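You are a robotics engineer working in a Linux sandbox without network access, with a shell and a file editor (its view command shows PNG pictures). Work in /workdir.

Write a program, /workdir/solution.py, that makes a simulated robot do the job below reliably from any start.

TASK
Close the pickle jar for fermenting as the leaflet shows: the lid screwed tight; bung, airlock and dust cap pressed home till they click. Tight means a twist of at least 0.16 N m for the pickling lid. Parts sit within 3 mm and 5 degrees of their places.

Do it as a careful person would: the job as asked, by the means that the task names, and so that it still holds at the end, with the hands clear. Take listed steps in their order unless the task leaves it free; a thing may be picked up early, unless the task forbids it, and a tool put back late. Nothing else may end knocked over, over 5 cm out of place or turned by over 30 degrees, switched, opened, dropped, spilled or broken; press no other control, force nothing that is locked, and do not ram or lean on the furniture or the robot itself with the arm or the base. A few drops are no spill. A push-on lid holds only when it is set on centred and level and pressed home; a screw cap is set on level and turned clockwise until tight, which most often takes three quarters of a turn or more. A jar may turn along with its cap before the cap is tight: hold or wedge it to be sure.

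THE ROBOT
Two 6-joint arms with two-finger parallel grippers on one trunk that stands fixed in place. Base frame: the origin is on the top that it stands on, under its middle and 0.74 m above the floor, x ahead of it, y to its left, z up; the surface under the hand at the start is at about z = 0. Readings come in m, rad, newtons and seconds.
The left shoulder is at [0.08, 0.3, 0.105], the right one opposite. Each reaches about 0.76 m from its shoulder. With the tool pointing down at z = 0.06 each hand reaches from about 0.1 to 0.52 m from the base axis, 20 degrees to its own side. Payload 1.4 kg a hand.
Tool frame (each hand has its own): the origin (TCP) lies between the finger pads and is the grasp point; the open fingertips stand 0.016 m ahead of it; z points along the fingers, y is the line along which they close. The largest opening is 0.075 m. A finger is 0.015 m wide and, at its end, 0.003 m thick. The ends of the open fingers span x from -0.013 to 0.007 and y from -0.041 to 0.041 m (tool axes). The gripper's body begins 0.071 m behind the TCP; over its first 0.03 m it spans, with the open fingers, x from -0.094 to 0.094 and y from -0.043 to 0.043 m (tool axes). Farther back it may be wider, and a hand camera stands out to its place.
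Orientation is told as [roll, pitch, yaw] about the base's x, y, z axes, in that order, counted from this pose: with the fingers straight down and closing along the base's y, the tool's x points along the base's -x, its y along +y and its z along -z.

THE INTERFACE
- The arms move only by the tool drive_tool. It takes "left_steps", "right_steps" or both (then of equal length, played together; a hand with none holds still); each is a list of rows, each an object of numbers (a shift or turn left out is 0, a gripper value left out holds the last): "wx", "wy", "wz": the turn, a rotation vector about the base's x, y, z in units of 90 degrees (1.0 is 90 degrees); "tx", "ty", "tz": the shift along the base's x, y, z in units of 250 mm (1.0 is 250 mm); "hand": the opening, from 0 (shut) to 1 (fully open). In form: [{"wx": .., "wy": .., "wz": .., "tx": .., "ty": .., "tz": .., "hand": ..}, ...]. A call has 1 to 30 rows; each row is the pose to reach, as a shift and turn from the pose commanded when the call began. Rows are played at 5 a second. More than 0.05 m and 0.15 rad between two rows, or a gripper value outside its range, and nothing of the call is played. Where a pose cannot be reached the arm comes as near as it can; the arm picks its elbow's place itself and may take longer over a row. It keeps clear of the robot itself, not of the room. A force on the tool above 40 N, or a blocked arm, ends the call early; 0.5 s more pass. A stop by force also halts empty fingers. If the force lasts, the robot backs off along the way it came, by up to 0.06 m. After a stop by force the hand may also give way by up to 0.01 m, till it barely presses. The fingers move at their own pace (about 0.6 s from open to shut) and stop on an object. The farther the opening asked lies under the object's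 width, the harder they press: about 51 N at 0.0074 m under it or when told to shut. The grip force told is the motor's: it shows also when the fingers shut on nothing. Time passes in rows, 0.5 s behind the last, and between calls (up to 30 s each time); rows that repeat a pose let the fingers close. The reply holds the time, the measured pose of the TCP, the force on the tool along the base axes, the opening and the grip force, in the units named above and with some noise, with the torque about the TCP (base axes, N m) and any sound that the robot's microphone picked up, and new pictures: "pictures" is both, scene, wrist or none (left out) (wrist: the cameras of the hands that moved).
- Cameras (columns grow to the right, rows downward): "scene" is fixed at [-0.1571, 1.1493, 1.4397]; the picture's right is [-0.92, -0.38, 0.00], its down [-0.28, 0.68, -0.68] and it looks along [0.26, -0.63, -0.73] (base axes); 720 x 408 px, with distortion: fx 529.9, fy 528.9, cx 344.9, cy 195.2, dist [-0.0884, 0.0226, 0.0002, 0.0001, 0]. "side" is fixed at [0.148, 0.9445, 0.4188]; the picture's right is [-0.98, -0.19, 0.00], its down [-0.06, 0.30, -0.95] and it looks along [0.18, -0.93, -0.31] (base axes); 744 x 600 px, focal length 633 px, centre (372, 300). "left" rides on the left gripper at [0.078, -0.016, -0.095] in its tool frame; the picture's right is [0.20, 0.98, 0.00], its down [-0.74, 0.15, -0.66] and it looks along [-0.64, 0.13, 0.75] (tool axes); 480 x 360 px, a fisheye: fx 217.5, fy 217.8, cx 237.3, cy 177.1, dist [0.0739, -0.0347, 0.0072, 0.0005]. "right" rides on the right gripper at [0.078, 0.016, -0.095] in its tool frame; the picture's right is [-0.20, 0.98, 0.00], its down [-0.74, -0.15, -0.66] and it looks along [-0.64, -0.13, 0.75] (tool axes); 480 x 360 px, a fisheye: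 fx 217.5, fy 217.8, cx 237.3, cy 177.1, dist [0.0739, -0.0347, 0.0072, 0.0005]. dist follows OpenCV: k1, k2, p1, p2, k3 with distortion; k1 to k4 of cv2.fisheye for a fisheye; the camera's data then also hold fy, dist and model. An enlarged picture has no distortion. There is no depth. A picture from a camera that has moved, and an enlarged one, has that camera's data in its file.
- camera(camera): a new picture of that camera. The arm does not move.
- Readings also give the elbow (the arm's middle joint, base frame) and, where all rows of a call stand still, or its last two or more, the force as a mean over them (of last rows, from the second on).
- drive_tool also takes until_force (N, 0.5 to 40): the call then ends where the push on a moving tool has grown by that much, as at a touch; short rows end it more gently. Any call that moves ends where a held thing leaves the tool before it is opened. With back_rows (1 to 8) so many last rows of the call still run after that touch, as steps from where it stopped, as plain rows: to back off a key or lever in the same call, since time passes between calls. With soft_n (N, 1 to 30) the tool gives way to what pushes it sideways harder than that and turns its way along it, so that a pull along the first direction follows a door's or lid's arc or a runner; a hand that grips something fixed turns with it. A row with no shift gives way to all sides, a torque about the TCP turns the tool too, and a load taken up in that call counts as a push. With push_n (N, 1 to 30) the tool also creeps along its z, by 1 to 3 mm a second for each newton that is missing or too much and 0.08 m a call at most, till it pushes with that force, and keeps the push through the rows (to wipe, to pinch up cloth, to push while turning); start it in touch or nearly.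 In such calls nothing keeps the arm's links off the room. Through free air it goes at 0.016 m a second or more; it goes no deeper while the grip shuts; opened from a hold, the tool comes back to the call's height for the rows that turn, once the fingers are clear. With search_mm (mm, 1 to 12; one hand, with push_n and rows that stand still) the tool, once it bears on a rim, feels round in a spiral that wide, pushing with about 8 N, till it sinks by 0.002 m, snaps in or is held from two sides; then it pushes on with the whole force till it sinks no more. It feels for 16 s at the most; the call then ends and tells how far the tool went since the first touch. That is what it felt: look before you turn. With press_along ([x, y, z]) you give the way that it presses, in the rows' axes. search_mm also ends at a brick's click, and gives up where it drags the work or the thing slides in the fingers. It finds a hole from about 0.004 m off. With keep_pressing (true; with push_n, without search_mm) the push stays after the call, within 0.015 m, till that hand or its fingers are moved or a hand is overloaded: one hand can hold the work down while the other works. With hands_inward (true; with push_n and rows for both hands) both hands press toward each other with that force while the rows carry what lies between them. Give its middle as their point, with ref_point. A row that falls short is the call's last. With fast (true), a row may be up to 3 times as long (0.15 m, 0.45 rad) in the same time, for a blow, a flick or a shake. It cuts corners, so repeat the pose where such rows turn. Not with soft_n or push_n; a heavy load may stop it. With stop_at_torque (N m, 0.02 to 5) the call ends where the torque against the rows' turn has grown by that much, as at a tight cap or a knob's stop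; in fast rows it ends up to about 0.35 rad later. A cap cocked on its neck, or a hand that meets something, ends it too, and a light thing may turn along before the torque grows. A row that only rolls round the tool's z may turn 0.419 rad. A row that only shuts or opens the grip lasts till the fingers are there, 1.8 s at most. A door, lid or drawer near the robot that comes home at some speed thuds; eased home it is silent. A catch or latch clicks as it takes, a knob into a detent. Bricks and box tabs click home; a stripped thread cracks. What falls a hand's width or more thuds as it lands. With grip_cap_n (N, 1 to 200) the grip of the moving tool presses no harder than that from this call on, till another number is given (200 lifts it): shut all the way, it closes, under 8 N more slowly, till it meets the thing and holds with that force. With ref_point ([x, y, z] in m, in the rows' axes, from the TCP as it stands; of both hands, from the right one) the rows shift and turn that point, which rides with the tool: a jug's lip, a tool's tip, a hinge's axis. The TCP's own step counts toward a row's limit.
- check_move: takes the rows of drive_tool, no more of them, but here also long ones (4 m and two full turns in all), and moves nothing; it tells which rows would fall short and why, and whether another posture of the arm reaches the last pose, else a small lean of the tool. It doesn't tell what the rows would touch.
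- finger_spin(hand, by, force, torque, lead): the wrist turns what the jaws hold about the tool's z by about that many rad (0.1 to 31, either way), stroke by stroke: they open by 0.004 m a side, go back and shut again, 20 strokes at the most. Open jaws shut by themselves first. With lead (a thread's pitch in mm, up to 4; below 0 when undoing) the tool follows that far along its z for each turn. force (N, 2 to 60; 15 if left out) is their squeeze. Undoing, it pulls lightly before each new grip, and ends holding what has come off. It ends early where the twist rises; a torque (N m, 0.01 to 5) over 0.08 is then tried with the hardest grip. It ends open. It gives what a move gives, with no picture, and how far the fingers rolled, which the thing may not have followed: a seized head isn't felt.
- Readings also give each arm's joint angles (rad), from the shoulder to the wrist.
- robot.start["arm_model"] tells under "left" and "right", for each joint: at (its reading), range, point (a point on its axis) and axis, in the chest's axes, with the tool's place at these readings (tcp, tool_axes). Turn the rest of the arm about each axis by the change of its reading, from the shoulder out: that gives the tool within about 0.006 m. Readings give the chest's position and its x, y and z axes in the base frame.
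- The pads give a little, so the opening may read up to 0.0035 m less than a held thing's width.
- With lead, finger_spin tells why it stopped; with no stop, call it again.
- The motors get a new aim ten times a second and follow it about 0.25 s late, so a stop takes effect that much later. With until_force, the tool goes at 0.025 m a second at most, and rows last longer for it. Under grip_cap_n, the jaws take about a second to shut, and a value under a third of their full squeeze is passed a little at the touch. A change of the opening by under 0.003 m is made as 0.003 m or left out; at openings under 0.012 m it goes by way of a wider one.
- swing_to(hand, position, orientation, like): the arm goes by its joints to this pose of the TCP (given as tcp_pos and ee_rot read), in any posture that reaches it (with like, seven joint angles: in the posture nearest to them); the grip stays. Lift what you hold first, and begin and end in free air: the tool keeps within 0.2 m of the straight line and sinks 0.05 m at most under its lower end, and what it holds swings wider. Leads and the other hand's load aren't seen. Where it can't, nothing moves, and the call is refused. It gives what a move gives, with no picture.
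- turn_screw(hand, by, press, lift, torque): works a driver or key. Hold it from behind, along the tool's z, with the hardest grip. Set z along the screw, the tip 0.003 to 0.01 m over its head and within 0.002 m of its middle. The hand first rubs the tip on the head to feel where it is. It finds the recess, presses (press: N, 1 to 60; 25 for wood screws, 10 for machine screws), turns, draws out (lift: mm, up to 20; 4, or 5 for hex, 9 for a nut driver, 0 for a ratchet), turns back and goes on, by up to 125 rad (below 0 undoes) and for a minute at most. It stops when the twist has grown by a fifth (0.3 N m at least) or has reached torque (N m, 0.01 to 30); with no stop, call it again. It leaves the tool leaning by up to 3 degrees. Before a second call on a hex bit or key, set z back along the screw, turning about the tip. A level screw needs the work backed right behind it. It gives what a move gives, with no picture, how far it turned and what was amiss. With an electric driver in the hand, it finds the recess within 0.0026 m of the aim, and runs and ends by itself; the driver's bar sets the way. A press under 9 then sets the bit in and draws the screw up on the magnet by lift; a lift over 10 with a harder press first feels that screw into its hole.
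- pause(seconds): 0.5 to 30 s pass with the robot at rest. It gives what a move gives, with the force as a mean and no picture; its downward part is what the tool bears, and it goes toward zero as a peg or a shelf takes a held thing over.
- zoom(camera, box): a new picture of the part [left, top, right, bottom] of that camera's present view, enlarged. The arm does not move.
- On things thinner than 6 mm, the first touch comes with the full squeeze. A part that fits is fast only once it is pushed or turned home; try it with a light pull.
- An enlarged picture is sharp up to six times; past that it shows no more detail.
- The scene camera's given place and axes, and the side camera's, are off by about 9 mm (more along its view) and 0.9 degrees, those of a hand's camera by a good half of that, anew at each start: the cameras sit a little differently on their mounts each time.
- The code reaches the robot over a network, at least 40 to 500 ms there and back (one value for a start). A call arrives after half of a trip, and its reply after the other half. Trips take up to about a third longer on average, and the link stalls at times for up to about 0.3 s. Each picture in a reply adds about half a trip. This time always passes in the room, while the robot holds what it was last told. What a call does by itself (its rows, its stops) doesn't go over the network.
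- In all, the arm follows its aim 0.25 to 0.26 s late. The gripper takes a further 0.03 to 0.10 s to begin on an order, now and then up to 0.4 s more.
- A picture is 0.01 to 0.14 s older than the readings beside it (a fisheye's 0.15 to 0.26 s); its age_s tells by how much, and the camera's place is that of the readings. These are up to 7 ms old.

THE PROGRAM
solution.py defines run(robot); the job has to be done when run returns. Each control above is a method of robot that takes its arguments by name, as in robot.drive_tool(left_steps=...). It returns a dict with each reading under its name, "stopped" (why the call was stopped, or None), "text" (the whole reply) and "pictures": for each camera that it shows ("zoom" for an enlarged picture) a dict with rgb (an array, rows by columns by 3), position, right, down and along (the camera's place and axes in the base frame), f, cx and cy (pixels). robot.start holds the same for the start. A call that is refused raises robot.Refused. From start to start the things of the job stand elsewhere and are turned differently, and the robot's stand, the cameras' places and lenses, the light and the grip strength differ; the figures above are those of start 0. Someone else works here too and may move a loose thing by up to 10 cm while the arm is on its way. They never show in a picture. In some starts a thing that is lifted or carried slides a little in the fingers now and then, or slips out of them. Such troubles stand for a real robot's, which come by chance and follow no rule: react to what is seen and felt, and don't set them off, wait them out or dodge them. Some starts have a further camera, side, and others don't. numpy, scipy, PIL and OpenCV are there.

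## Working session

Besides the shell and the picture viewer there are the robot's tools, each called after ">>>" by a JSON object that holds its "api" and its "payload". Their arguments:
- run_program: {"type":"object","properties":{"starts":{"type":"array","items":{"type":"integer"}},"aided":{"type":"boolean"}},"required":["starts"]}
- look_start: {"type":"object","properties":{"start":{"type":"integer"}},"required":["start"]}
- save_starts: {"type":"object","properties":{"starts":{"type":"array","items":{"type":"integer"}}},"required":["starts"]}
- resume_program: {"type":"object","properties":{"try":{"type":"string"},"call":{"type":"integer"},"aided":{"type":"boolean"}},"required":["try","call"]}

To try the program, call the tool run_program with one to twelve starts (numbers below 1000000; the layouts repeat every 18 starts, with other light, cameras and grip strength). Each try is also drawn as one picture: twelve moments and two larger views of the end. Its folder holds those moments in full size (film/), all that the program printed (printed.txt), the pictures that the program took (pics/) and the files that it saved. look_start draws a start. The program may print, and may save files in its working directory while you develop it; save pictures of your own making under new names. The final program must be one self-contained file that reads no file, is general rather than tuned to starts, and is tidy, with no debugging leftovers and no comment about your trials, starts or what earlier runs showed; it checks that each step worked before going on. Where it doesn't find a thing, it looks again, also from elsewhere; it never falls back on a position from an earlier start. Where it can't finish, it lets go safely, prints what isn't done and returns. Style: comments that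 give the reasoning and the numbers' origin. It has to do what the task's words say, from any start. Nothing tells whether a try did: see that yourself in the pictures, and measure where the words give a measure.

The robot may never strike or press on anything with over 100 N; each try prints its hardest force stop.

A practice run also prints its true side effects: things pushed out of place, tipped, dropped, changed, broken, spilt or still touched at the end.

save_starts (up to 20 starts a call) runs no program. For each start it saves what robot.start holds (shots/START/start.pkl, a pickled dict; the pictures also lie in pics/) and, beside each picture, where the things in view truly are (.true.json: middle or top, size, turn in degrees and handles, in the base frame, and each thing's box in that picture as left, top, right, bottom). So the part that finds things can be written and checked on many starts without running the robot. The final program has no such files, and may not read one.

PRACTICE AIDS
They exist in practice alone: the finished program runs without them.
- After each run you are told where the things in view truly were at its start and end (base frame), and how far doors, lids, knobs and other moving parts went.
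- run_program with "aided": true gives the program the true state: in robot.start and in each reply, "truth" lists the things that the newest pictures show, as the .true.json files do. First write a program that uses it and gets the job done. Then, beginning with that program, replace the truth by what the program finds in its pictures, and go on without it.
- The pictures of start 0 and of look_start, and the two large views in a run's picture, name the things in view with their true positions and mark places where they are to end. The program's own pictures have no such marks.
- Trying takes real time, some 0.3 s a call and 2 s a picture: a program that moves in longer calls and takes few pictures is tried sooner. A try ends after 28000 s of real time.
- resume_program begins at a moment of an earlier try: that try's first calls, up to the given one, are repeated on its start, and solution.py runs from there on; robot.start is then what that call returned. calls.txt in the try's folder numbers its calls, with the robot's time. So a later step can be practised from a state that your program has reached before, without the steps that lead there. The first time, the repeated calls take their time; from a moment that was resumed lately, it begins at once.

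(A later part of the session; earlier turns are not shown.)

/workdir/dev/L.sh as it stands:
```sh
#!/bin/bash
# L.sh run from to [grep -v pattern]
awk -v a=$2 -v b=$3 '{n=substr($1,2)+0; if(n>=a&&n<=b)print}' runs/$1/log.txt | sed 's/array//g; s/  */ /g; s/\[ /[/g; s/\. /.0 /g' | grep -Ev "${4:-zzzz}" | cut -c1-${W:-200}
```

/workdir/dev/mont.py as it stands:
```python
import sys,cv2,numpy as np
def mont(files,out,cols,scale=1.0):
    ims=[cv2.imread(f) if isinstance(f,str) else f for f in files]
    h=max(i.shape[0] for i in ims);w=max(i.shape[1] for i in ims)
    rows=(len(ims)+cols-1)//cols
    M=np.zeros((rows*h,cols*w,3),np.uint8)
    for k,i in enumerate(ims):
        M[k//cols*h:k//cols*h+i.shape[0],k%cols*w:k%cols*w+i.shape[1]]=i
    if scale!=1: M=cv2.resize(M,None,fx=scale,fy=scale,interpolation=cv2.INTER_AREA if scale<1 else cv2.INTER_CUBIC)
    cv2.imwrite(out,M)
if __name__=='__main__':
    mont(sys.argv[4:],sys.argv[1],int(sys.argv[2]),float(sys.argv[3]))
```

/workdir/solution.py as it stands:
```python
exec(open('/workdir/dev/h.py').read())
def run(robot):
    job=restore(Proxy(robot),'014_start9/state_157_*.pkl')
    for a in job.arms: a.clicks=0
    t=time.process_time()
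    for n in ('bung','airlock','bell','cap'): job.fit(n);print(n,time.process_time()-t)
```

```bash
cd /workdir && cat src/d_fit.py src/f_spot.py src/b_room.py
```

```text
# Profiles measured on enlarged pictures of the parts, in the leaflet's order.
PARTS = {name: Lathe(name, profile) for name, profile in {
    "disc": [(0, 2), (36, 2), (36, 5), (7, 5), (7, 37.8), (5.6, 40), (0, 40)],
    "weight": [(7.7, 0), (21, 0), (21, 28), (9.2, 28), (7.7, 26.4)],
    "lid": [(43.5, 0), (46.7, 0), (46.7, 16), (45, 18), (23.7, 18), (23.7, 41), (22.5, 42), (14.4, 42),
            (13.4, 41), (13.4, 14), (43.5, 14)],
    "ring": [(25.7, 0), (29, 0), (29, 12), (25.7, 12)],
    "bung": [(5.1, 0), (10.9, 0), (12.8, 5), (12.8, 14), (16.5, 14), (16.5, 25), (15.5, 26), (6.5, 26), (5.1, 24.5)],
    "airlock": [(0, 0), (3.3, 0), (4.2, 3), (4.2, 21.5), (17.5, 21.5), (17.5, 76), (15.1, 76), (15.1, 25), (0, 25)],
    "bell": [(10, 0), (11.9, 0), (11.9, 32.8), (0, 32.8), (0, 31), (10, 31)],
    "cap": [(18.5, 0), (21.7, 0), (21.7, 12), (20.7, 13), (0, 13), (0, 10), (18.5, 10)],
}.items()}


ORIGIN = Pose(np.zeros(3), np.eye(3))


def box(*spans):
    return list(itertools.product(*spans))


def rounded_square(half, radius, z):
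    return [(half - radius) * np.sqrt(2) * rot_z((corner + 45) * DEG)[:, 0] + radius * rot_z((corner + turn) * DEG)[:, 0]
            + z * UP for corner in range(0, 360, 90) for turn in range(0, 91, 15)]


class Jar:
    """The square glass jar in its tray, with the brine, the label and the thread."""

    RIM_HEIGHT, NECK = 163 * MM, 41.25 * MM
    name, middle = "jar", UP * 0.13

    def __init__(self):
        turn = np.linspace(-80, 510, 130) * DEG
        out = np.c_[np.cos(turn), np.sin(turn), 0 * turn]
        rise = MM * (151.2 + 5 * turn / (2 * np.pi))
        self.thread = Edges(self.NECK * out + np.outer(rise, UP), np.cross(UP, out), out, LINE, "glass")
        self.rim = Edges(self.NECK * out + 162.8 * MM * UP, np.cross(UP, out), out, CREASE, "glass")[:79]
        self.glass = Solid("glass", rounded_square(45.9, 18.2, 40) + rounded_square(45.9, 18.2, 126.4)
                           + rounded_square(40, 40, 146.8), 3 * MM)
        self.brine = Solid("pickles", rounded_square(42.75, 15.75, 40) + rounded_square(42.75, 15.75, 119.2), 3 * MM)
        self.label = Solid("label", box((-46.3, -46.29), (-25.1, 25.1), (65.7, 100.3)), 4 * MM)
        self.tray = Solid("wood", box((-58.8, 58.8), (-58.8, 58.8), (0, 39.6)), 8 * MM)

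    def hides(self, points, eye):
        return np.zeros(len(points), bool)

    def edges(self, eye):
        tray, brine, glass = (solid.edges(eye) for solid in (self.tray, self.brine, self.glass))
        glass.kind = np.full(len(glass.points), CREASE)     # it has no colour of its own
        found = [self.thread, self.rim[self.rim.outward @ eye < 0], tray[~self.glass.hides(tray.points, eye)],
                 brine[brine.points[:, 2] > 0.05], glass[(glass.points[:, 2] > 0.05) & (glass.points[:, 2] < 0.145)]]
        return Edges.joined(found + [self.label.edges(eye)] * int(eye[0] < -0.06))


class Fingers(Group):
    """The two fingers in tool axes, each as two solids between three measured cross-sections (mm)."""

    TIP = [(7, 0, 15), (7, 2, 15), (6, 0, 16), (6, 2, 16), (-6.7, 0, 16), (-6.7, 2, 16)]
    KINK = [(8.3, 0.7, -13.1), (8.3, 6.3, -13.1), (-30.4, 0.7, -13.1), (-30.4, 2.7, -13.1)]
    ROOT = [(11.6, 3.7, -60), (11.6, 24.1, -60), (-71.7, 3.7, -60), (-71.7, 7.4, -60)]
    SOLIDS = [(sign, Solid("finger", np.multiply(corners, [1, sign, 1]), 1.5 * MM))
              for corners, sign in itertools.product((TIP + KINK, KINK + ROOT), (1, -1))]

    def __init__(self, opening):
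        super().__init__([(solid, ORIGIN.shifted([0, sign * opening / 2, 0])) for sign, solid in self.SOLIDS], [0, 0, 0])

    def hides(self, points, eye):
        # With a margin, so that a finger's own edge is never taken for one just beside it.
        return np.any([Group.hides(self, points + MM * np.array(by), eye)
                       for by in ([0.6, 0.9, 0.6], [0.6, -0.9, 0.6])], axis=0)

    def edges(self, eye):
        edges = super().edges(eye)
        return edges[(edges.points[:, 2] > -34 * MM) & (np.abs(edges.points[:, 2] - MM * self.KINK[0][2]) > 1e-6)]


# Colours as tints less the table's: a line from the lit to the shaded face, the distance from that
# line at which the likeness has fallen to a half, and the range of brightness (the table's is 1).
COLOURS = {
    "disc": ((-0.20, 0.00), (-0.12, -0.02), 0.05, (0.85, 9)),
    "weight": ((0.16, -0.12), (0.24, -0.40), 0.08, (0.1, 0.85)),
    "lid": ((-0.80, 0.50), (-0.24, 0.28), 0.15, (0.1, 9)),
    "ring": ((0.02, -1.10), (0.02, -0.70), 0.16, (0.25, 9)),
    "bung": ((0.55, -0.10), (0.85, -0.17), 0.2, (0.1, 9)),
    "airlock": ((-0.32, 0.10), (-0.15, 0.05), 0.05, (0.55, 1.35)),
    "bell": ((0.33, -0.42), (0.46, -0.80), 0.14, (0.3, 9)),
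    "cap": ((-0.80, -0.35), (-0.36, -0.28), 0.15, (0.15, 9)),
    "wood": ((0.02, -0.30), (0.10, -0.50), 0.08, (0.3, 9)),
    "pickles": ((-0.19, -0.24), (-0.30, -0.45), 0.13, (0.15, 0.75)),
    "paper": ((-0.18, -0.01), (-0.15, -0.03), 0.06, (0.6, 9)),
    "label": ((-0.16, -0.08), (-0.08, -0.16), 0.06, (0.7, 9)),
    "finger": ((-0.22, 0.04), (-0.05, 0.02), 0.25, (-9, 0.5)),
    "table": ((-0.01, 0.00), (0.02, 0.00), 0.07, (0.4, 9)),
}


def likeness(rgb, name, table):
    """From 0 to 1: how much each pixel looks like `name`, given the table's colour in this camera."""
    start, end, spread, (dark, bright) = COLOURS[name]
    run = np.subtract(end, start)
    off = tint(rgb) - tint(table) - start
    off = off - np.clip(off @ run / (run @ run), 0, 1)[..., None] * run
    level = rgb.mean(axis=-1) / table.mean()
    lit = np.clip(np.minimum(level - dark, bright - level) / 0.15 + 0.5, 0, 1)
    return (lit / (1 + ((off ** 2).sum(axis=-1) / spread ** 2) ** 2)).astype(np.float32)


# --------------------------------------------------------------------------------------
# Fitting a model to a picture
# --------------------------------------------------------------------------------------

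def drawn(view, model, pose, screens=()):
    """The model's edges that show in the picture, with their pixels and outward normals there.

    `screens` are (model, pose) of other things that may stand in front; all poses are in camera axes.
    """
    eye = np.zeros(3)
    edges = model.edges(pose.local(eye)).placed(pose)
    for thing, place in screens:
        edges = edges[~thing.hides(place.local(edges.points), place.local(eye))]
    edges = edges[view.shows(view.project(edges.points), 4) & (edges.points[:, 2] > 0.02)]
    pixels = view.project(edges.points)
    normals = unit(view.project(edges.points + 0.1 * MM * edges.along) - pixels)[:, ::-1] * [1, -1]
    outward = view.project(edges.points + 0.1 * MM * edges.outward) - pixels
    normals[(normals * outward).sum(axis=1) < 0] *= -1
    return edges, pixels, normals


def edge_offsets(view, edges, pixels, normals, reach):
    """How far out along its normal each edge lies in the picture (pixels), and how clear it is (0 to 1)."""
    pad = 8
    steps = np.arange(-2 * np.ceil(reach) - pad, 2 * np.ceil(reach) + pad + 1) / 2      # half pixels
    line = pixels[:, None] + normals[:, None] * steps[:, None]
    across = normals[:, None, ::-1] * [1, -1]
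    colour = sum(sample(view.smooth, line + shift * across) for shift in (-2, -1, 0, 1, 2)) / 5

    def shifted(values, by):
        return values[:, pad + by:values.shape[1] - pad + by]

    contrast = np.linalg.norm(shifted(colour, 2) - shifted(colour, -2), axis=2)
    worth = np.ones_like(contrast)
    thin = edges.kind == LINE
    if thin.any():      # bright in blue over 2 mm, and darker for 1 mm on both sides
        per_mm = np.linalg.norm(view.project(edges.points[thin] + [MM, 0, 0]) - pixels[thin], axis=1)
        sideways = (np.maximum(per_mm, 1.5)[:, None] * normals[thin])[:, None]
        blue = [sample(view.smooth[..., 2], line[thin, pad:-pad] + k * sideways) for k in np.arange(-1.75, 2, 0.5)]
        before, band, after = np.mean(blue[:2], axis=0), np.mean(blue[2:6], axis=0), np.mean(blue[6:], axis=0)
        contrast[thin] = ndimage.gaussian_filter1d(np.maximum(2 * band - before - after, 0), 1.5, axis=1)
        worth[thin] = np.clip((band - np.maximum(before, after)) / 4, 0, 1)
    for name in set(edges.label[edges.kind == RIM]):
        # An outline has the part's colour on its inner side only.
        rim = (edges.kind == RIM) & (edges.label == name)
        like = likeness(colour[rim], name, view.table)
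        inner = np.maximum(shifted(like, -4), shifted(like, -8))
        worth[rim] = 0.15 + 0.85 * np.clip(inner - shifted(like, 5), 0, 1)
    offsets = steps[pad:-pad]
    score = contrast / (contrast + 15) * worth * np.exp(-0.5 * (offsets / reach) ** 2)
    peak = (contrast[:, 1:-1] >= contrast[:, :-2]) & (contrast[:, 1:-1] > contrast[:, 2:])
    best = 1 + np.argmax(score[:, 1:-1] * peak, axis=1)
    rows = np.arange(len(pixels))
    left, top, right = (contrast[rows, best + k] for k in (-1, 0, 1))
    fine = 0.25 * np.clip((right - left) / np.maximum(2 * top - left - right, 1e-6), -1, 1)
    return offsets[best] + fine, np.clip((top - 3) / 10, 0, 1) * peak[rows, best - 1]   # grain makes up to 3


class Fit:
    """A model's pose in camera axes, the share of its edges that the picture bears out, and the doubt in its tilt."""

    def __init__(self, pose, support, count=0, wobble=1.0):
        self.pose, self.support, self.count, self.wobble = pose, support, count, wobble
        self.merit = support * count / (count + 30)     # a few edges agree too easily


def fit_edges(view, model, guess, screens=(), reach=12, shift=10 * MM, tilt=4 * DEG, spin=1e-4, start=None):
    """Gauss-Newton on the edge offsets. `shift`, `tilt` and `spin` tell how far off the guess may be."""
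    pose = start or guess
    prior = np.diag(1 / np.array([shift, shift, shift, tilt, tilt, spin]) ** 2)
    for width in [*np.geomspace(max(reach, 2.5), 2.5, 7), 2.0, 2.0]:
        edges, pixels, normals = drawn(view, model, pose, screens)
        if len(pixels) < 15:
            return Fit(guess, 0.0)
        offsets, clear = edge_offsets(view, edges, pixels, normals, width)
        if width > 5:       # in a wide search an inner edge is easily taken for its neighbour
            clear = clear * np.where(edges.kind == CREASE, 0.05, 1)
        middle = pose.out(model.middle)
        slope = np.stack([((view.project(edges.points + 1e-5 * e) - pixels) * normals).sum(axis=1) / 1e-5
                          for e in np.eye(3)], axis=1)
        jacobian = np.c_[slope, np.cross(edges.points - middle, slope) @ pose.R]
        strayed = np.r_[middle - guess.out(model.middle), rotvec_of(guess.R.T @ pose.R)]
        step, noise = np.zeros(6), max(0.4, width / 6)
        for tolerance in (width, width / 2, width / 3, width / 4, width / 4):
            weight = clear / (1 + ((offsets - jacobian @ step) / max(tolerance, 0.8)) ** 2) ** 2
            # Neighbouring samples err alike, so all together count as 30 at the most.
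            weight = weight / noise ** 2 * min(1, 30 / max(weight.sum(), 1))
            information = jacobian.T @ (weight[:, None] * jacobian)
            step = np.linalg.solve(information + prior, jacobian.T @ (weight * offsets) - prior @ strayed)
        pose = pose.turned(rot_of(pose.R @ step[3:]), middle).shifted(step[:3])
    agrees = (np.abs(offsets - jacobian @ step) < 1.0) * clear
    return Fit(pose, agrees.mean(), len(pixels), np.sqrt(np.diag(np.linalg.inv(information + prior))[3:5].sum()))


def silhouette(view, part, pose, scale):
    """The part's area in the picture, as a mask `scale` times the picture's size."""
    mask = np.zeros(np.ceil(view.size[::-1] * scale).astype(int), np.uint8)
    mesh = view.project(part.outline(pose, 24))
    mesh = np.round(np.clip((mesh + 0.5) * scale - 0.5, -4000, 4000) * 16).astype(np.int32)
    for a, b in zip(mesh, np.roll(mesh, 1, axis=0)):
        for quad in np.stack([a[:-1], a[1:], b[1:], b[:-1]], axis=1):
            cv2.fillConvexPoly(mask, quad, 1, shift=4)
    return mask


def slide(view, model, guess, screens=(), within=15 * MM, depths=(0.9, 0.95, 1.0, 1.05, 1.1)):
    """Slides the outline across the picture and in depth, to where it best parts its colour from the rest."""
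    middle = guess.out(model.middle)
    centre = view.project(middle)
    per_metre = np.linalg.norm(view.project(middle + [MM, 0, 0]) - centre) / MM
    stride = max(1.0, within * per_metre / 24)
    grid = np.arange(-24, 25) * stride
    shifts = np.stack(np.meshgrid(grid, grid), axis=-1).reshape(-1, 1, 2)
    shifts = shifts[np.linalg.norm(shifts[:, 0], axis=1) <= within * per_metre]
    maps, best = {}, (-np.inf, guess)
    for depth in depths:
        pose = guess.shifted(middle * (depth - 1))
        edges, pixels, normals = drawn(view, model, pose, screens)
        score, count = np.zeros(len(shifts)), 10
        for name in set(edges.label[edges.kind == RIM]):
            if name not in maps:
                maps[name] = cv2.GaussianBlur(np.dstack([likeness(view.smooth, name, view.table), view.rgb]), (0, 0), 0.7 * stride)
            rim = (edges.kind == RIM) & (edges.label == name)
            at, gap = pixels[rim] + shifts, 1.5 * stride * normals[rim]
            change = sample(maps[name], at - gap) - sample(maps[name], at + gap)
            contrast = np.linalg.norm(change[..., 1:], axis=2)      # counts too, as a glossy face loses its colour
            score += (change[..., 0] + 1.5 * contrast / (contrast + 30)).sum(axis=1)
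            count += rim.sum()
        if score.max() / count > best[0]:
            there = view.rays(centre + shifts[np.argmax(score), 0]) * np.linalg.norm(middle) * depth
            best = (score.max() / count, guess.shifted(there - middle))
    return best[1]


def find(view, model, guess, screens=(), within=15 * MM, tilt=5 * DEG, spin=1e-4):
    """Fits from many starts, as an edge may catch on its neighbour. The poorer the best so far, the longer it tries."""
    random = np.random.default_rng(0)
    depths = min(within / np.linalg.norm(guess.out(model.middle)), 0.16) * np.linspace(-1, 1, 7)
    best, in_vain = fit_edges(view, model, guess, screens, 10, within, tilt, spin), 0
    for attempt in range(30):
        start = best.pose if attempt % 2 else guess
        turn = random.normal(size=3) * [tilt, tilt, spin] * 0.5 * (attempt > 0)
        start = start.turned(rot_of(start.R @ turn), start.out(model.middle))
        if attempt % 2:
            start = start.shifted(random.normal(size=3) * 2 * MM)
        else:
            start = slide(view, model, start, screens, within, 1 + depths)
        fit = fit_edges(view, model, guess, screens, random.choice([6, 10, 14]), within, tilt, spin, start)
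        in_vain = 0 if fit.merit > best.merit + 0.02 else in_vain + 1
        best = max(best, fit, key=lambda fit: fit.merit)
        if in_vain >= np.interp(best.support, [0.55, 0.7, 0.85], [16, 5, 2]):
            break
    return best
# --------------------------------------------------------------------------------------
# Spotting things in a wide picture
# --------------------------------------------------------------------------------------

# Round stand-ins for the square things, good enough to tell their blobs by.
SHAPES = {**PARTS,
          "jar": Lathe("pickles", [(0, 40), (50, 40), (50, 125), (0, 125)]),
          "block": Lathe("wood", [(0, 0), (47, 0), (47, 28), (0, 28)])}


def hull_of(pixels):
    hull = cv2.convexHull(pixels.reshape(-1, 2).astype(np.float32))
    moments = cv2.moments(hull)
    return hull, moments["m00"], np.array([moments["m10"], moments["m01"]]) / max(moments["m00"], 1e-9)


def blobs(view, colour):
    """The patches of a colour, each as its hull, that hull's area and its centre."""
    mask = (likeness(view.smooth, colour, view.table) > 0.5).astype(np.uint8)
    mask = cv2.morphologyEx(mask, cv2.MORPH_CLOSE, np.ones((3, 3)))
    if colour != "ring":        # the blurred edges of other things make thin lines of almost any colour
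        mask = cv2.morphologyEx(mask, cv2.MORPH_OPEN, np.ones((3, 3)))
    contours = cv2.findContours(mask, cv2.RETR_EXTERNAL, cv2.CHAIN_APPROX_NONE)[0]
    hulls = [hull_of(contour + 0.5 * np.array([[1, 0], [-1, 0], [0, 1], [0, -1]])) for contour in contours]
    return [hull for hull in hulls if hull[1] > 40]


def spot(view, camera, name):
    """Blobs that have a thing's colour, and its outline if it stood on the table: (score, pose), best first."""
    shape, found = SHAPES[name], []

    def looks_like(colour, pixels):
        return likeness(sample(view.smooth, pixels.reshape(-1, 1, 2)), colour, view.table).mean()

    for blob, area, centre in blobs(view, shape.name):
        pixel = centre
        for _ in range(2):
            ray = camera.R @ view.rays(pixel)
            foot = camera.p + ray * (camera.p[2] - shape.middle[2]) / max(-ray[2], 0.05) - shape.middle
            outline, expected, middle = hull_of(view.project(camera.local(shape.outline(ORIGIN.shifted(foot), 16))))
            pixel = pixel + centre - middle
        if np.linalg.norm(foot - camera.p) > 0.75:
            continue
        common = cv2.intersectConvexConvex(blob, outline + np.float32(centre - middle))[0]
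        if name == "jar":       # only the pickle jar has a tray's wall in front of it
            wall = [foot + 0.06 * rot_z(turn) @ unit(-ray * [1, 1, 0]) + 0.025 * UP for turn in np.linspace(-1, 1, 9)]
            setting = looks_like("wood", view.project(camera.local(wall)))
        else:                   # the leaflet's drawings have the right colours too, but paper around them
            setting = looks_like("table", blob + 5 * unit(blob - centre))
        score = common / (area + expected - common) * min(1, 0.3 + 1.4 * setting)
        found.append((score * (1 if view.shows(blob, 1).all() else 0.75), ORIGIN.shifted(foot)))
    return sorted(found, key=lambda blob: -blob[0])


def spot_leaflet(looks):
    """Lays pictures, each with its camera's pose, flat on the table, and finds where the paper begins."""
    x, y = np.meshgrid(np.arange(0.2, 0.95, 0.005), np.arange(-1, 1, 0.005), indexing="ij")
    cells, total, weights = np.dstack([x, y, 0 * x]), 0, 1.0
    for view, camera in looks:
        points = camera.local(cells)
        pixels = view.project(points)
        paper, table, finger = (likeness(sample(view.smooth, pixels), name, view.table)
                                for name in ("paper", "table", "finger"))
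        weight = view.shows(pixels) * (finger < 0.3) / (points ** 2).sum(axis=2) ** 2       # near views count most
        total, weights = total + weight * (paper - table), weights + weight
    patch = 0.005 * np.dstack([*np.mgrid[-55:56, -55:56], np.zeros((111, 111))])
    best = (0.3, None)
    for heading in np.arange(-40, 41, 2) * DEG:
        back, along, _ = np.moveaxis(patch @ rot_z(heading), 2, 0)
        strip = (np.abs(back) < 0.025) & (np.abs(along) < Leaflet.HALF_WIDTH + 0.05)
        template = strip * np.where((back > 0) & (np.abs(along) < Leaflet.HALF_WIDTH), 1.5, -1.0)
        match = cv2.filter2D(total / weights, -1, template / np.abs(template).sum())
        if match.max() > best[0]:
            best = (match.max(), Leaflet(cells.reshape(-1, 3)[match.argmax(), :2], heading))
    note('leaflet', best[0], best[1] and best[1].frame.p)  #D
    return best[1]
# --------------------------------------------------------------------------------------
# Clearance: the robot as spheres, the things on the table as cylinders and wedges
# --------------------------------------------------------------------------------------

def sphere_chain(a, b, radius, count):
    return np.c_[np.linspace(a, b, count), np.full(count, radius)]


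# Measured on enlarged pictures of the hand: x, y, z and radius in mm, in tool axes.
# A finger is a triangular plate; its y counts outward from its pad.
FINGER_SPHERES = MM * np.array([
    [4, 2, 12, 4], [-2, 2, 12, 4], [3, 3, 3, 5], [-10, 2, 4, 5], [2, 4, -8, 6], [-20, 3, -6, 6],
    [0, 6, -21, 8], [-16, 6, -22, 9], [-34, 4, -20, 8], [-3, 9, -38, 12], [-25, 9, -40, 12],
    [-50, 7, -36, 11], [-72, 7, -44, 11], [-95, 7, -49, 11], [-5, 11, -54, 13], [-32, 11, -54, 13]])
PALM_SPHERES = MM * np.array(
    [[x, y, -78, 20] for x in (-10, -42, -74) for y in (-27, 0, 27)]
    + [[-44, 0, z, 35] for z in (-110, -140, -175)])
CAMERA_SPHERES = MM * np.array([[90, 18, -109, 23], [58, 13, -112, 11], [36, 10, -114, 11], [12, 7, -116, 11]])
# The camera mast stands between the shoulders and leans backwards.
MAST_SPHERES = np.vstack([sphere_chain([0, 0, 0.0], [0, 0, 0.07], 0.052, 3),
                          sphere_chain([-0.01, 0, 0.11], [-0.16, 0, 0.5], 0.035, 10)])


def hand_spheres(side, opening):
    fingers = FINGER_SPHERES + [0, opening / 2, 0, 0]
    camera = CAMERA_SPHERES * [1, 1 if side == "right" else -1, 1, 1]
    return np.vstack([fingers, fingers * [1, -1, 1, 1], PALM_SPHERES, camera])


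def sphere_gaps(a, b):
    """For each sphere of a, its gap to the nearest of b."""
    return (np.linalg.norm(a[:, None, :3] - b[None, :, :3], axis=2) - b[:, 3]).min(axis=1) - a[:, 3]


def beyond(a, b):
    """The signed distance from a square corner, given those from its two faces."""
    return np.hypot(np.maximum(a, 0), np.maximum(b, 0)) + np.minimum(np.maximum(a, b), 0)


class Post:
    """An upright thing on the table: all within `radius` of a rectangle with these half sides."""

    def __init__(self, xy, radius, height, half=(0.0, 0.0)):
        self.xy, self.radius, self.height, self.half = np.array(xy[:2], float), radius, height, half

    def distance(self, points):
        out = beyond(*(np.abs(points[:, :2] - self.xy) - self.half).T) - self.radius
        return beyond(out, points[:, 2] - self.height)


class Leaflet:
    """The leaflet: a 420 mm wide board that leans back on a stand, 193 mm deep and 265 mm high."""

    HALF_WIDTH, DEPTH, HEIGHT, SETBACK = 0.21, 0.193, 0.265, 0.15

    def __init__(self, foot_xy, heading):
        self.frame = Pose([*foot_xy, 0.0], rot_z(heading))     # middle of the front edge, x backwards

    def distance(self, points):
        x, y, z = self.frame.local(points).T
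        front = (z * self.SETBACK - x * self.HEIGHT) / np.hypot(self.SETBACK, self.HEIGHT)
        across = np.max([front, x - self.DEPTH, z - self.HEIGHT], axis=0)
        return beyond(across, np.abs(y) - self.HALF_WIDTH)
```

```bash
cd /workdir && cat src/c_see.py src/a_kin.py
```

```text
# --------------------------------------------------------------------------------------
# Pictures
# --------------------------------------------------------------------------------------

class View:
    """One picture with its lens. Points are given in the camera's axes (right, down, along)."""

    def __init__(self, picture, table=None):
        self.rgb = picture["rgb"].astype(np.float32)
        self.size = np.array(self.rgb.shape[1::-1])
        axes = np.column_stack([picture["right"], picture["down"], picture["along"]])
        self.told = Pose(picture["position"], rot_of(rotvec_of(axes)))
        self.focal = np.array([picture["f"], picture.get("fy", picture["f"])])
        self.centre = np.array([picture["cx"], picture["cy"]]) - 0.5    # told from the pixel's corner
        self.model, self.dist = picture.get("model"), picture.get("dist")
        self.smooth = cv2.GaussianBlur(self.rgb, (0, 0), 0.7)
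        self.table = table_colour(self.smooth) if table is None else table

    def _radius(self, angle):
        """Distance from the centre, in focal lengths, of a ray `angle` off the axis."""
        if self.model == "fisheye":
            return angle * np.polyval([*self.dist[3::-1], 1], angle ** 2)
        r = np.tan(np.minimum(angle, 1.5))
        if self.model is None:
            return r
        return r * np.polyval([self.dist[1], self.dist[0], 1], np.minimum(r, 1.3) ** 2)

    def project(self, points):
        off = np.maximum(np.linalg.norm(points[..., :2], axis=-1, keepdims=True), 1e-9)
        return points[..., :2] / off * self._radius(np.arctan2(off, points[..., 2:])) * self.focal + self.centre

    def rays(self, pixels):
        flat = (np.asarray(pixels, float) - self.centre) / self.focal
        angles = np.linspace(0, 1.45, 3000)
        angle = np.interp(np.linalg.norm(flat, axis=-1, keepdims=True), self._radius(angles), angles)
        return np.concatenate([unit(flat) * np.sin(angle), np.cos(angle)], axis=-1)

    def shows(self, pixels, margin=0):
        inside = np.all((pixels >= margin) & (pixels <= self.size - 1 - margin), axis=-1)
        if self.model == "fisheye":     # its corners are black
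            inside &= np.linalg.norm(pixels - self.centre, axis=-1) < 0.495 * self.size[0] - margin
        return inside


def sample(image, pixels):
    pixels = pixels.astype(np.float32)
    return cv2.remap(image, pixels[..., 0], pixels[..., 1], cv2.INTER_LINEAR, borderMode=cv2.BORDER_REPLICATE)


def tint(rgb):
    """Log of red and of blue over green: light and shade cancel, and a colour cast only shifts it."""
    log = np.log(rgb + 6.0)     # the 6 keeps the grain in dark pixels small
    return log[..., ::2] - log[..., 1:2]


def table_colour(rgb):
    """The commonest pinkish colour. All others are judged against it, which takes out the camera's cast."""
    colours = rgb[::3, ::3].reshape(-1, 3)
    colours = colours[colours.mean(axis=1) > 60]
    tints, centre = tint(colours), np.array([0.21, -0.06])
    for width in (0.1, 0.07, 0.05, 0.04, 0.04):
        off = np.linalg.norm(tints - centre, axis=1)
        near = off <= max(width, np.percentile(off, 1))
        centre = tints[near].mean(axis=0)
    return np.percentile(colours[near], 60, axis=0)


# --------------------------------------------------------------------------------------
# Models: the edges that a thing shows to a camera
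# --------------------------------------------------------------------------------------

RIM, CREASE, LINE = 0, 1, 2     # against the background; within the outline; a bright thin line


class Edges:
    """Sample points on a model's edges, with their direction and the side that is outward."""

    def __init__(self, points, along, outward, kind, label):
        self.points, self.along, self.outward = points, along, outward
        self.kind = np.broadcast_to(kind, len(points))
        self.label = np.broadcast_to(label, len(points))

    def _fields(self):
        return self.points, self.along, self.outward, self.kind, self.label

    def __getitem__(self, which):
        return Edges(*(field[which] for field in self._fields()))

    def placed(self, pose):
        return Edges(pose.out(self.points), self.along @ pose.R.T, self.outward @ pose.R.T, self.kind, self.label)

    @staticmethod
    def line(a, b, outward, kind, label, spacing):
        count = int(np.linalg.norm(b - a) / spacing + 0.8)
        points = a + (b - a) * ((np.arange(count) + 0.5) / max(count, 1))[:, None]
        return Edges(points, np.tile(unit(b - a), (count, 1)), np.tile(outward, (count, 1)), kind, label)

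    @staticmethod
    def joined(many):
        return Edges(*map(np.concatenate, zip(*(edges._fields() for edges in many))))


class Lathe:
    """A round part. Its profile (radius, height in mm) runs outward below, up outside, inward on top."""

    def __init__(self, name, profile):
        self.name = name
        self.profile = MM * np.array(profile, float)
        self.radius, self.height = self.profile.max(axis=0)
        self.middle = UP * self.height / 2

    def outline(self, pose, count=8):
        """Points all over the part: every corner of its profile at `count` bearings."""
        turn = np.linspace(0, 2 * np.pi, count + 1)
        ring = np.c_[np.cos(turn), np.sin(turn), 0 * turn]
        return pose.out(self.profile[:, None, :1] * ring + self.profile[:, None, 1:] * UP)

    def spheres(self, pose):
        points = self.outline(pose)[[1, len(self.profile) // 2, -3]].reshape(-1, 3)
        return np.c_[points, np.full(len(points), 4 * MM)]

    def hits(self, points, directions):
        """Signed distances along rays to the surface, nan where a face is missed."""
        (r0, z0), (dr, dz) = self.profile.T, (np.roll(self.profile, -1, axis=0) - self.profile).T
        flat = np.abs(dz) < 1e-7
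        slope = dr / np.where(flat, 1, dz)
        pz, vz = points[:, 2:], directions[:, 2:]
        pp, pv, vv = ((u[:, :2] * v[:, :2]).sum(axis=1, keepdims=True)
                      for u, v in ((points, points), (points, directions), (directions, directions)))
        cone = r0 + (pz - z0) * slope
        a, b, c = vv - (vz * slope) ** 2, pv - cone * vz * slope, pp - cone ** 2
        with np.errstate(all="ignore"):
            root = np.sqrt(b * b - a * c)
            on_cone = np.stack([(-b - root) / a, (-b + root) / a])
            share = (pz + on_cone * vz - z0) / dz
            on_cone[~((share >= 0) & (share <= 1)) | flat] = np.nan
            on_flat = (z0 - pz) / vz
            share = (np.sqrt(pp + 2 * pv * on_flat + vv * on_flat ** 2) - r0) / dr
            on_flat[~((share >= 0) & (share <= 1) & flat)] = np.nan
        return np.hstack([*on_cone, on_flat])

    def hides(self, points, eye):
        return (self.hits(points, unit(eye - points)) > 0).any(axis=1)

    def edges(self, eye, spacing=None):
        spacing = spacing or max(self.radius, self.height / 2) / 14
        run = np.roll(self.profile, -1, axis=0) - self.profile
        normals = unit(run[:, ::-1] * [1, -1])
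        bearing, reach = np.arctan2(eye[1], eye[0]), np.hypot(*eye[:2])

        def around(turn, rz):
            return np.c_[rz[..., 0] * np.cos(turn), rz[..., 0] * np.sin(turn), rz[..., 1] + 0 * turn]

        found = []
        for i, corner in enumerate(self.profile):
            if corner[0] > 0:       # the circle that this corner of the profile makes
                turn = np.linspace(0, 2 * np.pi, max(12, int(2 * np.pi * corner[0] / spacing)), endpoint=False)
                points = around(turn, corner)
                before, after = (((eye - points) * around(turn, normals[k])).sum(axis=1) > 0 for k in (i - 1, i))
                circle = Edges(points, around(turn + np.pi / 2, np.array([1.0, 0])),
                               around(turn, unit(normals[i - 1] + normals[i])), CREASE, self.name)
                sharp = normals[i - 1] @ normals[i] < 0.8
                found.append(circle[(before != after) | (before & after & sharp)])
            n_r, n_z = normals[i]
            cosine = (n_r * corner[0] - n_z * (eye[2] - corner[1])) / (n_r * reach + 1e-12)
            count = int(np.linalg.norm(run[i]) / spacing + 0.3)
            if abs(cosine) < 1 and count and n_r > 0:       # the two lines where the face turns away
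                rz = corner + run[i] * ((np.arange(count) + 0.5) / count)[:, None]
                for sign in (-1, 1):
                    turn = np.full(count, bearing + sign * np.arccos(cosine))
                    found.append(Edges(around(turn, rz), around(turn, unit(run[i])), around(turn, normals[i]),
                                       CREASE, self.name))
        edges = Edges.joined(found)
        lifted = edges.points + 0.03 * MM * edges.outward       # so that a face doesn't hide its own edge
        hits = self.hits(lifted, unit(eye - lifted))
        edges.kind = np.where((hits < 0).any(axis=1), CREASE, RIM)
        return edges[~(hits > 0).any(axis=1)]


class Solid:
    """A convex thing with flat faces, given by its corners in mm."""

    def __init__(self, name, corners, spacing=2 * MM):
        self.name, self.spacing = name, spacing
        self.corners = MM * np.array(corners, float)
        self.middle = self.corners.mean(axis=0)
        hull = ConvexHull(self.corners)
        self.normals, self.levels = hull.equations[:, :3], hull.equations[:, 3]
        self.seams = [(face, other, *np.delete(hull.simplices[face], k))
                      for face, others in enumerate(hull.neighbors) for k, other in enumerate(others) if face < other]

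    def hides(self, points, eye):
        outside = points @ self.normals.T + self.levels
        leaving = unit(eye - points) @ self.normals.T
        cross = -outside / np.where(leaving == 0, 1e-12, leaving)
        enters = np.where(leaving < 0, cross, 0).max(axis=1)
        return np.maximum(enters, 0) < np.where(leaving >= 0, cross, np.inf).min(axis=1)

    def edges(self, eye):
        facing = self.normals @ eye + self.levels > 0
        return Edges.joined([Edges.line(self.corners[a], self.corners[b], unit(self.normals[f] + self.normals[g]),
                                        RIM, self.name, self.spacing)
                             for f, g, a, b in self.seams if facing[f] != facing[g]])


class Group:
    """Several models, each with its pose, that move as one and hide one another."""

    def __init__(self, members, middle):
        self.members, self.middle = members, np.array(middle, float)

    def hides(self, points, eye):
        return np.any([model.hides(pose.local(points), pose.local(eye)) for model, pose in self.members], axis=0)

    def edges(self, eye):
        found = []
        for i, (model, pose) in enumerate(self.members):
            edges = model.edges(pose.local(eye)).placed(pose)
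            for other, place in self.members[:i] + self.members[i + 1:]:
                edges = edges[~other.hides(place.local(edges.points + 0.05 * MM * edges.outward), place.local(eye))]
            found.append(edges)
        return Edges.joined(found)
import itertools

import cv2
import numpy as np
from scipy import ndimage
from scipy.optimize import least_squares
from scipy.spatial import ConvexHull
from scipy.spatial.transform import Rotation

MM = 1e-3
DEG = np.pi / 180
UP = np.array([0.0, 0.0, 1.0])
HANDS = ("left", "right")


# --------------------------------------------------------------------------------------
# Geometry and arm kinematics
# --------------------------------------------------------------------------------------

def unit(v):
    return v / np.maximum(np.linalg.norm(v, axis=-1, keepdims=True), 1e-12)


def rot_x(a):
    c, s = np.cos(a), np.sin(a)
    return np.array([[1, 0, 0], [0, c, -s], [0, s, c]])


def rot_y(a):
    c, s = np.cos(a), np.sin(a)
    return np.array([[c, 0, s], [0, 1, 0], [-s, 0, c]])


def rot_z(a):
    c, s = np.cos(a), np.sin(a)
    return np.array([[c, -s, 0], [s, c, 0], [0, 0, 1]])


def rot_of(rotvec):
    return Rotation.from_rotvec(rotvec).as_matrix()


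def rotvec_of(matrix):
    return Rotation.from_matrix(matrix).as_rotvec()


def angle_between(a, b):
    return np.arctan2(np.linalg.norm(np.cross(a, b)), np.dot(a, b))


def rot_between(a, b):
    """The smallest rotation that takes direction a to direction b."""
    axis = np.cross(a, b)
    if np.linalg.norm(axis) < 1e-9:
        axis = np.cross(a, [1.0, 0.3, 0.0])
    return rot_of(unit(axis) * angle_between(a, b))


class Pose:
    """A rigid frame: origin p, axes as the columns of R."""

    def __init__(self, p, R):
        self.p, self.R = np.array(p, float), np.array(R, float)

    def out(self, local):
        return np.asarray(local) @ self.R.T + self.p

    def local(self, outer):
        return (np.asarray(outer) - self.p) @ self.R

    def __matmul__(self, other):
        return Pose(self.out(other.p), self.R @ other.R)

    def inverse(self):
        return Pose(-self.p @ self.R, self.R.T)

    def shifted(self, by):
        return Pose(self.p + by, self.R)

    def turned(self, R, about):
        return Pose(about + R @ (self.p - about), R @ self.R)

    @property
    def axis(self):
        return self.R[:, 2]


TOOL_DOWN = np.diag([-1.0, 1.0, -1.0])


def tool_axes(heading, lean):
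    """Fingers leaning out from straight down towards `heading`, closing along a level line."""
    return rot_z(heading) @ rot_y(-lean) @ TOOL_DOWN


def heading_of(axes):
    return np.arctan2(-axes[0, 1], axes[1, 1])


def lean_of(axes):
    return np.arctan2(-axes[2, 0], -axes[2, 2])


class Kinematics:
    """Closed-form model of one arm. The link lengths are those of robot.start["arm_model"]."""

    SHOULDER_OUT, UPPER, FORE, WRIST = 0.02, 0.264, np.array([0.245, 0.0, 0.06]), 0.074
    TCP = np.array([0.044, 0.0, 0.1663])    # from where the last two axes cross, in tool axes

    def __init__(self, model, chest):
        self.base = np.array([*model["point"][0][:2], chest[2]])
        self.sense = np.sign(model["axis"][0][2])       # the two arms are mirror images
        self.limits = np.delete(np.array(model["range"]), 2, axis=0)    # joint 3 is a dummy

    def links(self, q):
        """Shoulder, elbow, the wrist's frame and the tool's frame."""
        R = rot_z(self.sense * q[0])
        shoulder = self.base + self.SHOULDER_OUT * R[:, 0]
        R = R @ rot_y(q[1])
        elbow = shoulder + self.UPPER * R[:, 2]
        R = R @ rot_y(q[2] - np.pi / 2)
        wrist = Pose(elbow + R @ self.FORE, R @ rot_y(q[3] - np.pi / 2))
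        R = wrist.R @ rot_x(self.sense * (np.pi / 2 - q[4])) @ rot_z(-self.sense * q[5]) @ TOOL_DOWN
        return shoulder, elbow, wrist, Pose(wrist.p - self.WRIST * wrist.axis + R @ self.TCP, R)

    def tool(self, q):
        return self.links(q)[3]

    def jacobian(self, q, point):
        """How a point of the tool (tool axes) moves with each joint."""
        here = self.tool(q).out(point)
        return np.column_stack([(self.tool(q + 1e-5 * e).out(point) - here) / 1e-5 for e in np.eye(6)])

    def joints(self, pose):
        """Joint angles for a tool pose, whatever their limits; out of reach, the elbow is straight."""
        centre = pose.out(-self.TCP) - self.base
        bearing = np.arctan2(centre[1], centre[0])
        R = rot_z(-bearing) @ pose.R
        pitch = np.arctan2(R[0, 2], R[2, 2]) % (2 * np.pi)
        side = np.arcsin(np.clip(R[1, 2], -1, 1))
        rest = (rot_y(pitch - np.pi) @ rot_x(side)).T @ R @ TOOL_DOWN
        out = np.hypot(*centre[:2]) - self.SHOULDER_OUT - self.WRIST * np.sin(pitch)
        high = centre[2] - self.WRIST * np.cos(pitch)
        fore = np.linalg.norm(self.FORE)
        cos_bend = (out ** 2 + high ** 2 - self.UPPER ** 2 - fore ** 2) / (2 * self.UPPER * fore)
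        cos_bend = np.clip(cos_bend, -1, 1)
        bend = np.arccos(cos_bend)
        shoulder = np.arctan2(out, high) - np.arctan2(fore * np.sin(bend), self.UPPER + fore * cos_bend)
        elbow = bend + np.arctan2(self.FORE[2], self.FORE[0])
        return np.array([self.sense * bearing, shoulder, elbow, pitch - shoulder - elbow,
                         np.pi / 2 - self.sense * side, -self.sense * np.arctan2(rest[1, 0], rest[0, 0])])

    def spare(self, q):
        """Distance to the nearest joint limit; a straight elbow (0.24 rad) counts as one."""
        return min((q - self.limits[:, 0]).min(), (self.limits[:, 1] - q).min(), (q[2] - 0.5) / 2)
```

```bash
cd /workdir && echo "exec(open('/workdir/dev/h.py').read())" > solution.py && cat dev/K.sh dev/S.sh
```

```text
#!/bin/bash
for r in runs/$1*; do echo "== $r"; grep -E "${2:-INSPECT|JAM|RETAKE|DROPPED|NOT THERE|heard}" $r/log.txt | sed 's/ t=.*F \[/ F [/; s/ wob.*NOT THERE/ NOT THERE/; s/  */ /g; s/\[ /[/g; s/ yaw [-0-9.]*>/>/g' | cut -c1-150; tail -3 $r/printed.txt; done
#!/bin/bash
# short log
W=${W:-190} dev/L.sh $1 $2 $3 "${4:-zzzz}|travel|update" | sed 's/ t=[0-9]* / /; s/ yaw [-0-9.]*>/>/g; s/\.0 / /g; s/\[0\.,0\.,0\.\]//g; s/{.grip_cap_n.: \([0-9]*\)}/cap\1/; s/{.until_force.: \([0-9]*\)}/uf\1/'
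```

>>> {"api": "run_program", "payload": {"starts": [1,2,8,11,12,13], "aided": true}}

```text
start 1: the program ran to its end; ended at 462 s after 321 calls; force stops 0; side effects: none; picture: runs/017_start1/film.png
truly, at the start (base frame, m): pressing disc middle [0.287, 0.231, 0.02], turned -99.0 degrees; stoneware weight middle [0.451, -0.343, 0.014], turned 55.0 degrees; day ring middle [0.217, -0.016, 0.006], turned -100.0 degrees; airlock bell middle [0.139, -0.428, 0.017], turned -114.0 degrees; pickling lid middle [0.409, -0.014, 0.021], turned -177.0 degrees; rubber bung middle [0.545, -0.218, 0.013], turned 61.0 degrees; airlock middle [0.281, -0.252, 0.038], turned 58.0 degrees; dust cap middle [0.131, -0.371, 0.007], turned 177.0 degrees; airlock block middle [0.44, -0.44, 0.014], turned -90.0 degrees; pickle jar middle [0.4, -0.22, 0.086], turned -90.0 degrees; pickling leaflet middle [0.63, 0.053, 0.133], turned -98.0 degrees
truly, at the end (base frame, m): pressing disc middle [0.398, -0.221, 0.14], turned -154.0 degrees; stoneware weight middle [0.399, -0.221, 0.139], turned 173.0 degrees; day ring middle [0.4, -0.221, 0.173], turned -150.0 degrees; airlock bell middle [0.398, -0.22, 0.23], turned 15.0 degrees; pickling lid middle [0.4, -0.22, 0.17], turned 66.0 degrees; rubber bung middle [0.4, -0.22, 0.19], turned 5.0 degrees; airlock middle [0.4, -0.22, 0.221], turned 78.0 degrees; dust cap middle [0.131, -0.371, 0.007], turned 177.0 degrees; airlock block middle [0.44, -0.44, 0.014], turned -90.0 degrees; pickle jar middle [0.4, -0.22, 0.086], turned -91.0 degrees; pressing plunger middle [0.4, 0.79, 0.05], turned -90.0 degrees
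the cap couldn't be brought to the jar

start 2: the program ran to its end; ended at 518 s after 255 calls; force stops 0; side effects: none; picture: runs/017_start2/film.png
truly, at the start (base frame, m): pressing disc middle [0.347, 0.067, 0.02], turned 88.0 degrees; stoneware weight middle [0.318, -0.039, 0.014], turned -166.0 degrees; day ring middle [0.265, 0.163, 0.006], turned -137.0 degrees; airlock bell middle [0.35, -0.663, 0.017], turned 143.0 degrees; pickling lid middle [0.114, -0.096, 0.021], turned 72.0 degrees; rubber bung middle [0.341, -0.272, 0.013], turned -94.0 degrees; airlock middle [0.225, -0.449, 0.038], turned 27.0 degrees; dust cap middle [0.204, -0.235, 0.007], turned 125.0 degrees; airlock block middle [0.39, -0.39, 0.014], turned -90.0 degrees; pickle jar middle [0.35, -0.17, 0.086], turned -90.0 degrees; pickling leaflet middle [0.585, 0.053, 0.133], turned -92.0 degrees; canning jar middle [0.7, -0.59, 0.059], turned -76.0 degrees
truly, at the end (base frame, m): pressing disc middle [0.35, -0.171, 0.14], turned 59.0 degrees; stoneware weight middle [0.349, -0.171, 0.139], turned 163.0 degrees; day ring middle [0.349, -0.171, 0.173], turned 179.0 degrees; airlock bell middle [0.349, -0.17, 0.23], turned -139.0 degrees; pickling lid middle [0.349, -0.171, 0.17], turned -48.0 degrees; rubber bung middle [0.349, -0.171, 0.19], turned -155.0 degrees; airlock middle [0.349, -0.171, 0.221], turned 114.0 degrees; dust cap middle [0.204, -0.235, 0.007], turned 125.0 degrees; airlock block middle [0.39, -0.39, 0.014], turned -90.0 degrees; pickle jar middle [0.349, -0.171, 0.086], turned -90.0 degrees; pressing plunger middle [0.35, 0.84, 0.05], turned -90.0 degrees
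the bell doesn't sit right

start 8: the program ran to its end; ended at 644 s after 362 calls; force stops 0; side effects: none; picture: runs/017_start8/film.png
truly, at the start (base frame, m): pressing disc middle [0.224, 0.124, 0.02], turned -148.0 degrees; stoneware weight middle [0.2, -0.015, 0.014], turned 27.0 degrees; day ring middle [0.392, 0.23, 0.006], turned -84.0 degrees; airlock bell middle [0.346, -0.387, 0.017], turned -72.0 degrees; pickling lid middle [0.35, 0.024, 0.021], turned -78.0 degrees; rubber bung middle [0.399, -0.489, 0.013], turned -82.0 degrees; airlock middle [0.544, -0.133, 0.038], turned -98.0 degrees; dust cap middle [0.326, -0.325, 0.007], turned 165.0 degrees; airlock block middle [0.44, -0.34, 0.014], turned -90.0 degrees; pickle jar middle [0.4, -0.12, 0.086], turned -90.0 degrees; pickling leaflet middle [0.668, 0.166, 0.133], turned -95.0 degrees; canning jar middle [0.75, -0.54, 0.059], turned -76.0 degrees
truly, at the end (base frame, m): pressing disc middle [0.398, -0.12, 0.14], turned 169.0 degrees; stoneware weight middle [0.398, -0.12, 0.139], turned -11.0 degrees; day ring middle [0.4, -0.12, 0.173], turned -115.0 degrees; airlock bell middle [0.4, -0.122, 0.23], turned -107.0 degrees; pickling lid middle [0.4, -0.12, 0.17], turned 170.0 degrees; rubber bung middle [0.399, -0.12, 0.19], turned -45.0 degrees; airlock middle [0.399, -0.12, 0.221], turned -118.0 degrees; dust cap middle [0.399, -0.12, 0.256], turned -165.0 degrees; airlock block middle [0.44, -0.34, 0.014], turned -90.0 degrees; pickle jar middle [0.4, -0.12, 0.086], turned -92.0 degrees
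the cap doesn't sit right

start 11: the program ran to its end; ended at 215 s after 121 calls; force stops 0; side effects: none; picture: runs/017_start11/film.png
truly, at the start (base frame, m): pressing disc middle [0.139, 0.531, 0.02], turned -88.0 degrees; stoneware weight middle [0.299, 0.071, 0.014], turned -30.0 degrees; day ring middle [0.34, 0.677, 0.006], turned -147.0 degrees; airlock bell middle [0.121, 0.048, 0.017], turned 116.0 degrees; pickling lid middle [0.395, 0.36, 0.021], turned -111.0 degrees; rubber bung middle [0.213, 0.149, 0.013], turned -129.0 degrees; airlock middle [0.286, -0.101, 0.038], turned 173.0 degrees; dust cap middle [0.334, -0.234, 0.007], turned -122.0 degrees; pickle jar middle [0.4, 0.18, 0.086], turned -90.0 degrees; airlock block middle [0.44, -0.04, 0.014], turned -90.0 degrees; canning jar middle [0.72, -0.35, 0.059], turned -101.0 degrees; pickling leaflet middle [0.659, 0.525, 0.133], turned -84.0 degrees; canning jar middle [0.75, -0.24, 0.059], turned -76.0 degrees
truly, at the end (base frame, m): pressing disc middle [0.399, 0.18, 0.14], turned 178.0 degrees; stoneware weight middle [0.407, 0.036, 0.02], turned 10.0 degrees; day ring middle [0.34, 0.677, 0.006], turned -147.0 degrees; airlock bell middle [0.121, 0.048, 0.017], turned 116.0 degrees; pickling lid middle [0.395, 0.36, 0.021], turned -111.0 degrees; rubber bung middle [0.213, 0.149, 0.013], turned -129.0 degrees; airlock middle [0.286, -0.101, 0.038], turned 173.0 degrees; dust cap middle [0.334, -0.234, 0.007], turned -122.0 degrees; pickle jar middle [0.4, 0.18, 0.086], turned -90.0 degrees; pickling leaflet middle [0.659, 0.525, 0.133], turned -84.0 degrees
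the weight can't be found

start 12: the program ran to its end; ended at 644 s after 357 calls; force stops 0; side effects: none; picture: runs/017_start12/film.png
truly, at the start (base frame, m): pressing disc middle [0.193, 0.093, 0.02], turned 70.0 degrees; stoneware weight middle [0.347, -0.081, 0.014], turned 40.0 degrees; day ring middle [0.448, 0.218, 0.006], turned -155.0 degrees; airlock bell middle [0.289, -0.575, 0.017], turned -106.0 degrees; pickling lid middle [0.38, 0.055, 0.021], turned 134.0 degrees; rubber bung middle [0.199, -0.118, 0.013], turned -23.0 degrees; airlock middle [0.251, -0.227, 0.038], turned 175.0 degrees; dust cap middle [0.202, -0.355, 0.007], turned 32.0 degrees; pickle jar middle [0.4, -0.22, 0.086], turned -90.0 degrees; airlock block middle [0.44, -0.44, 0.014], turned -90.0 degrees; pickling leaflet middle [0.704, 0.029, 0.133], turned -86.0 degrees
truly, at the end (base frame, m): pressing disc middle [0.4, -0.221, 0.14], turned 9.0 degrees; stoneware weight middle [0.399, -0.221, 0.139], turned 24.0 degrees; day ring middle [0.399, -0.221, 0.173], turned 132.0 degrees; airlock bell middle [0.399, -0.221, 0.231], turned -44.0 degrees; pickling lid middle [0.4, -0.22, 0.17], turned 9.0 degrees; rubber bung middle [0.399, -0.22, 0.192], turned -62.0 degrees; airlock middle [0.399, -0.22, 0.223], turned -174.0 degrees; dust cap middle [0.399, -0.22, 0.257], turned 95.0 degrees; airlock block middle [0.44, -0.44, 0.014], turned -90.0 degrees; pickle jar middle [0.4, -0.22, 0.086], turned -91.0 degrees
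the cap doesn't sit right

start 13: the program ran to its end; ended at 447 s after 309 calls; force stops 0; side effects: none; picture: runs/017_start13/film.png
truly, at the start (base frame, m): pressing disc middle [0.232, 0.134, 0.02], turned 67.0 degrees; stoneware weight middle [0.517, -0.087, 0.014], turned 44.0 degrees; day ring middle [0.264, 0.295, 0.006], turned 120.0 degrees; airlock bell middle [0.155, -0.131, 0.017], turned -89.0 degrees; pickling lid middle [0.416, 0.195, 0.021], turned -40.0 degrees; rubber bung middle [0.322, -0.223, 0.013], turned 114.0 degrees; airlock middle [0.556, -0.266, 0.038], turned 59.0 degrees; dust cap middle [0.356, -0.346, 0.007], turned 103.0 degrees; airlock block middle [0.44, -0.29, 0.014], turned -90.0 degrees; pickle jar middle [0.4, -0.07, 0.086], turned -90.0 degrees; pickling leaflet middle [0.682, 0.185, 0.133], turned -91.0 degrees; canning jar middle [0.75, -0.49, 0.059], turned -76.0 degrees; canning jar middle [0.72, -0.6, 0.059], turned -101.0 degrees
truly, at the end (base frame, m): pressing disc middle [0.398, -0.069, 0.14], turned 31.0 degrees; day ring middle [0.399, -0.07, 0.173], turned 53.0 degrees; airlock bell middle [0.155, -0.131, 0.017], turned -89.0 degrees; pickling lid middle [0.4, -0.07, 0.17], turned 117.0 degrees; rubber bung middle [0.4, -0.07, 0.19], turned 133.0 degrees; airlock middle [0.4, -0.07, 0.221], turned 88.0 degrees; dust cap middle [0.356, -0.346, 0.007], turned 103.0 degrees; airlock block middle [0.44, -0.29, 0.014], turned -90.0 degrees; pickle jar middle [0.4, -0.07, 0.086], turned -92.0 degrees
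the bell couldn't be brought to the jar
```

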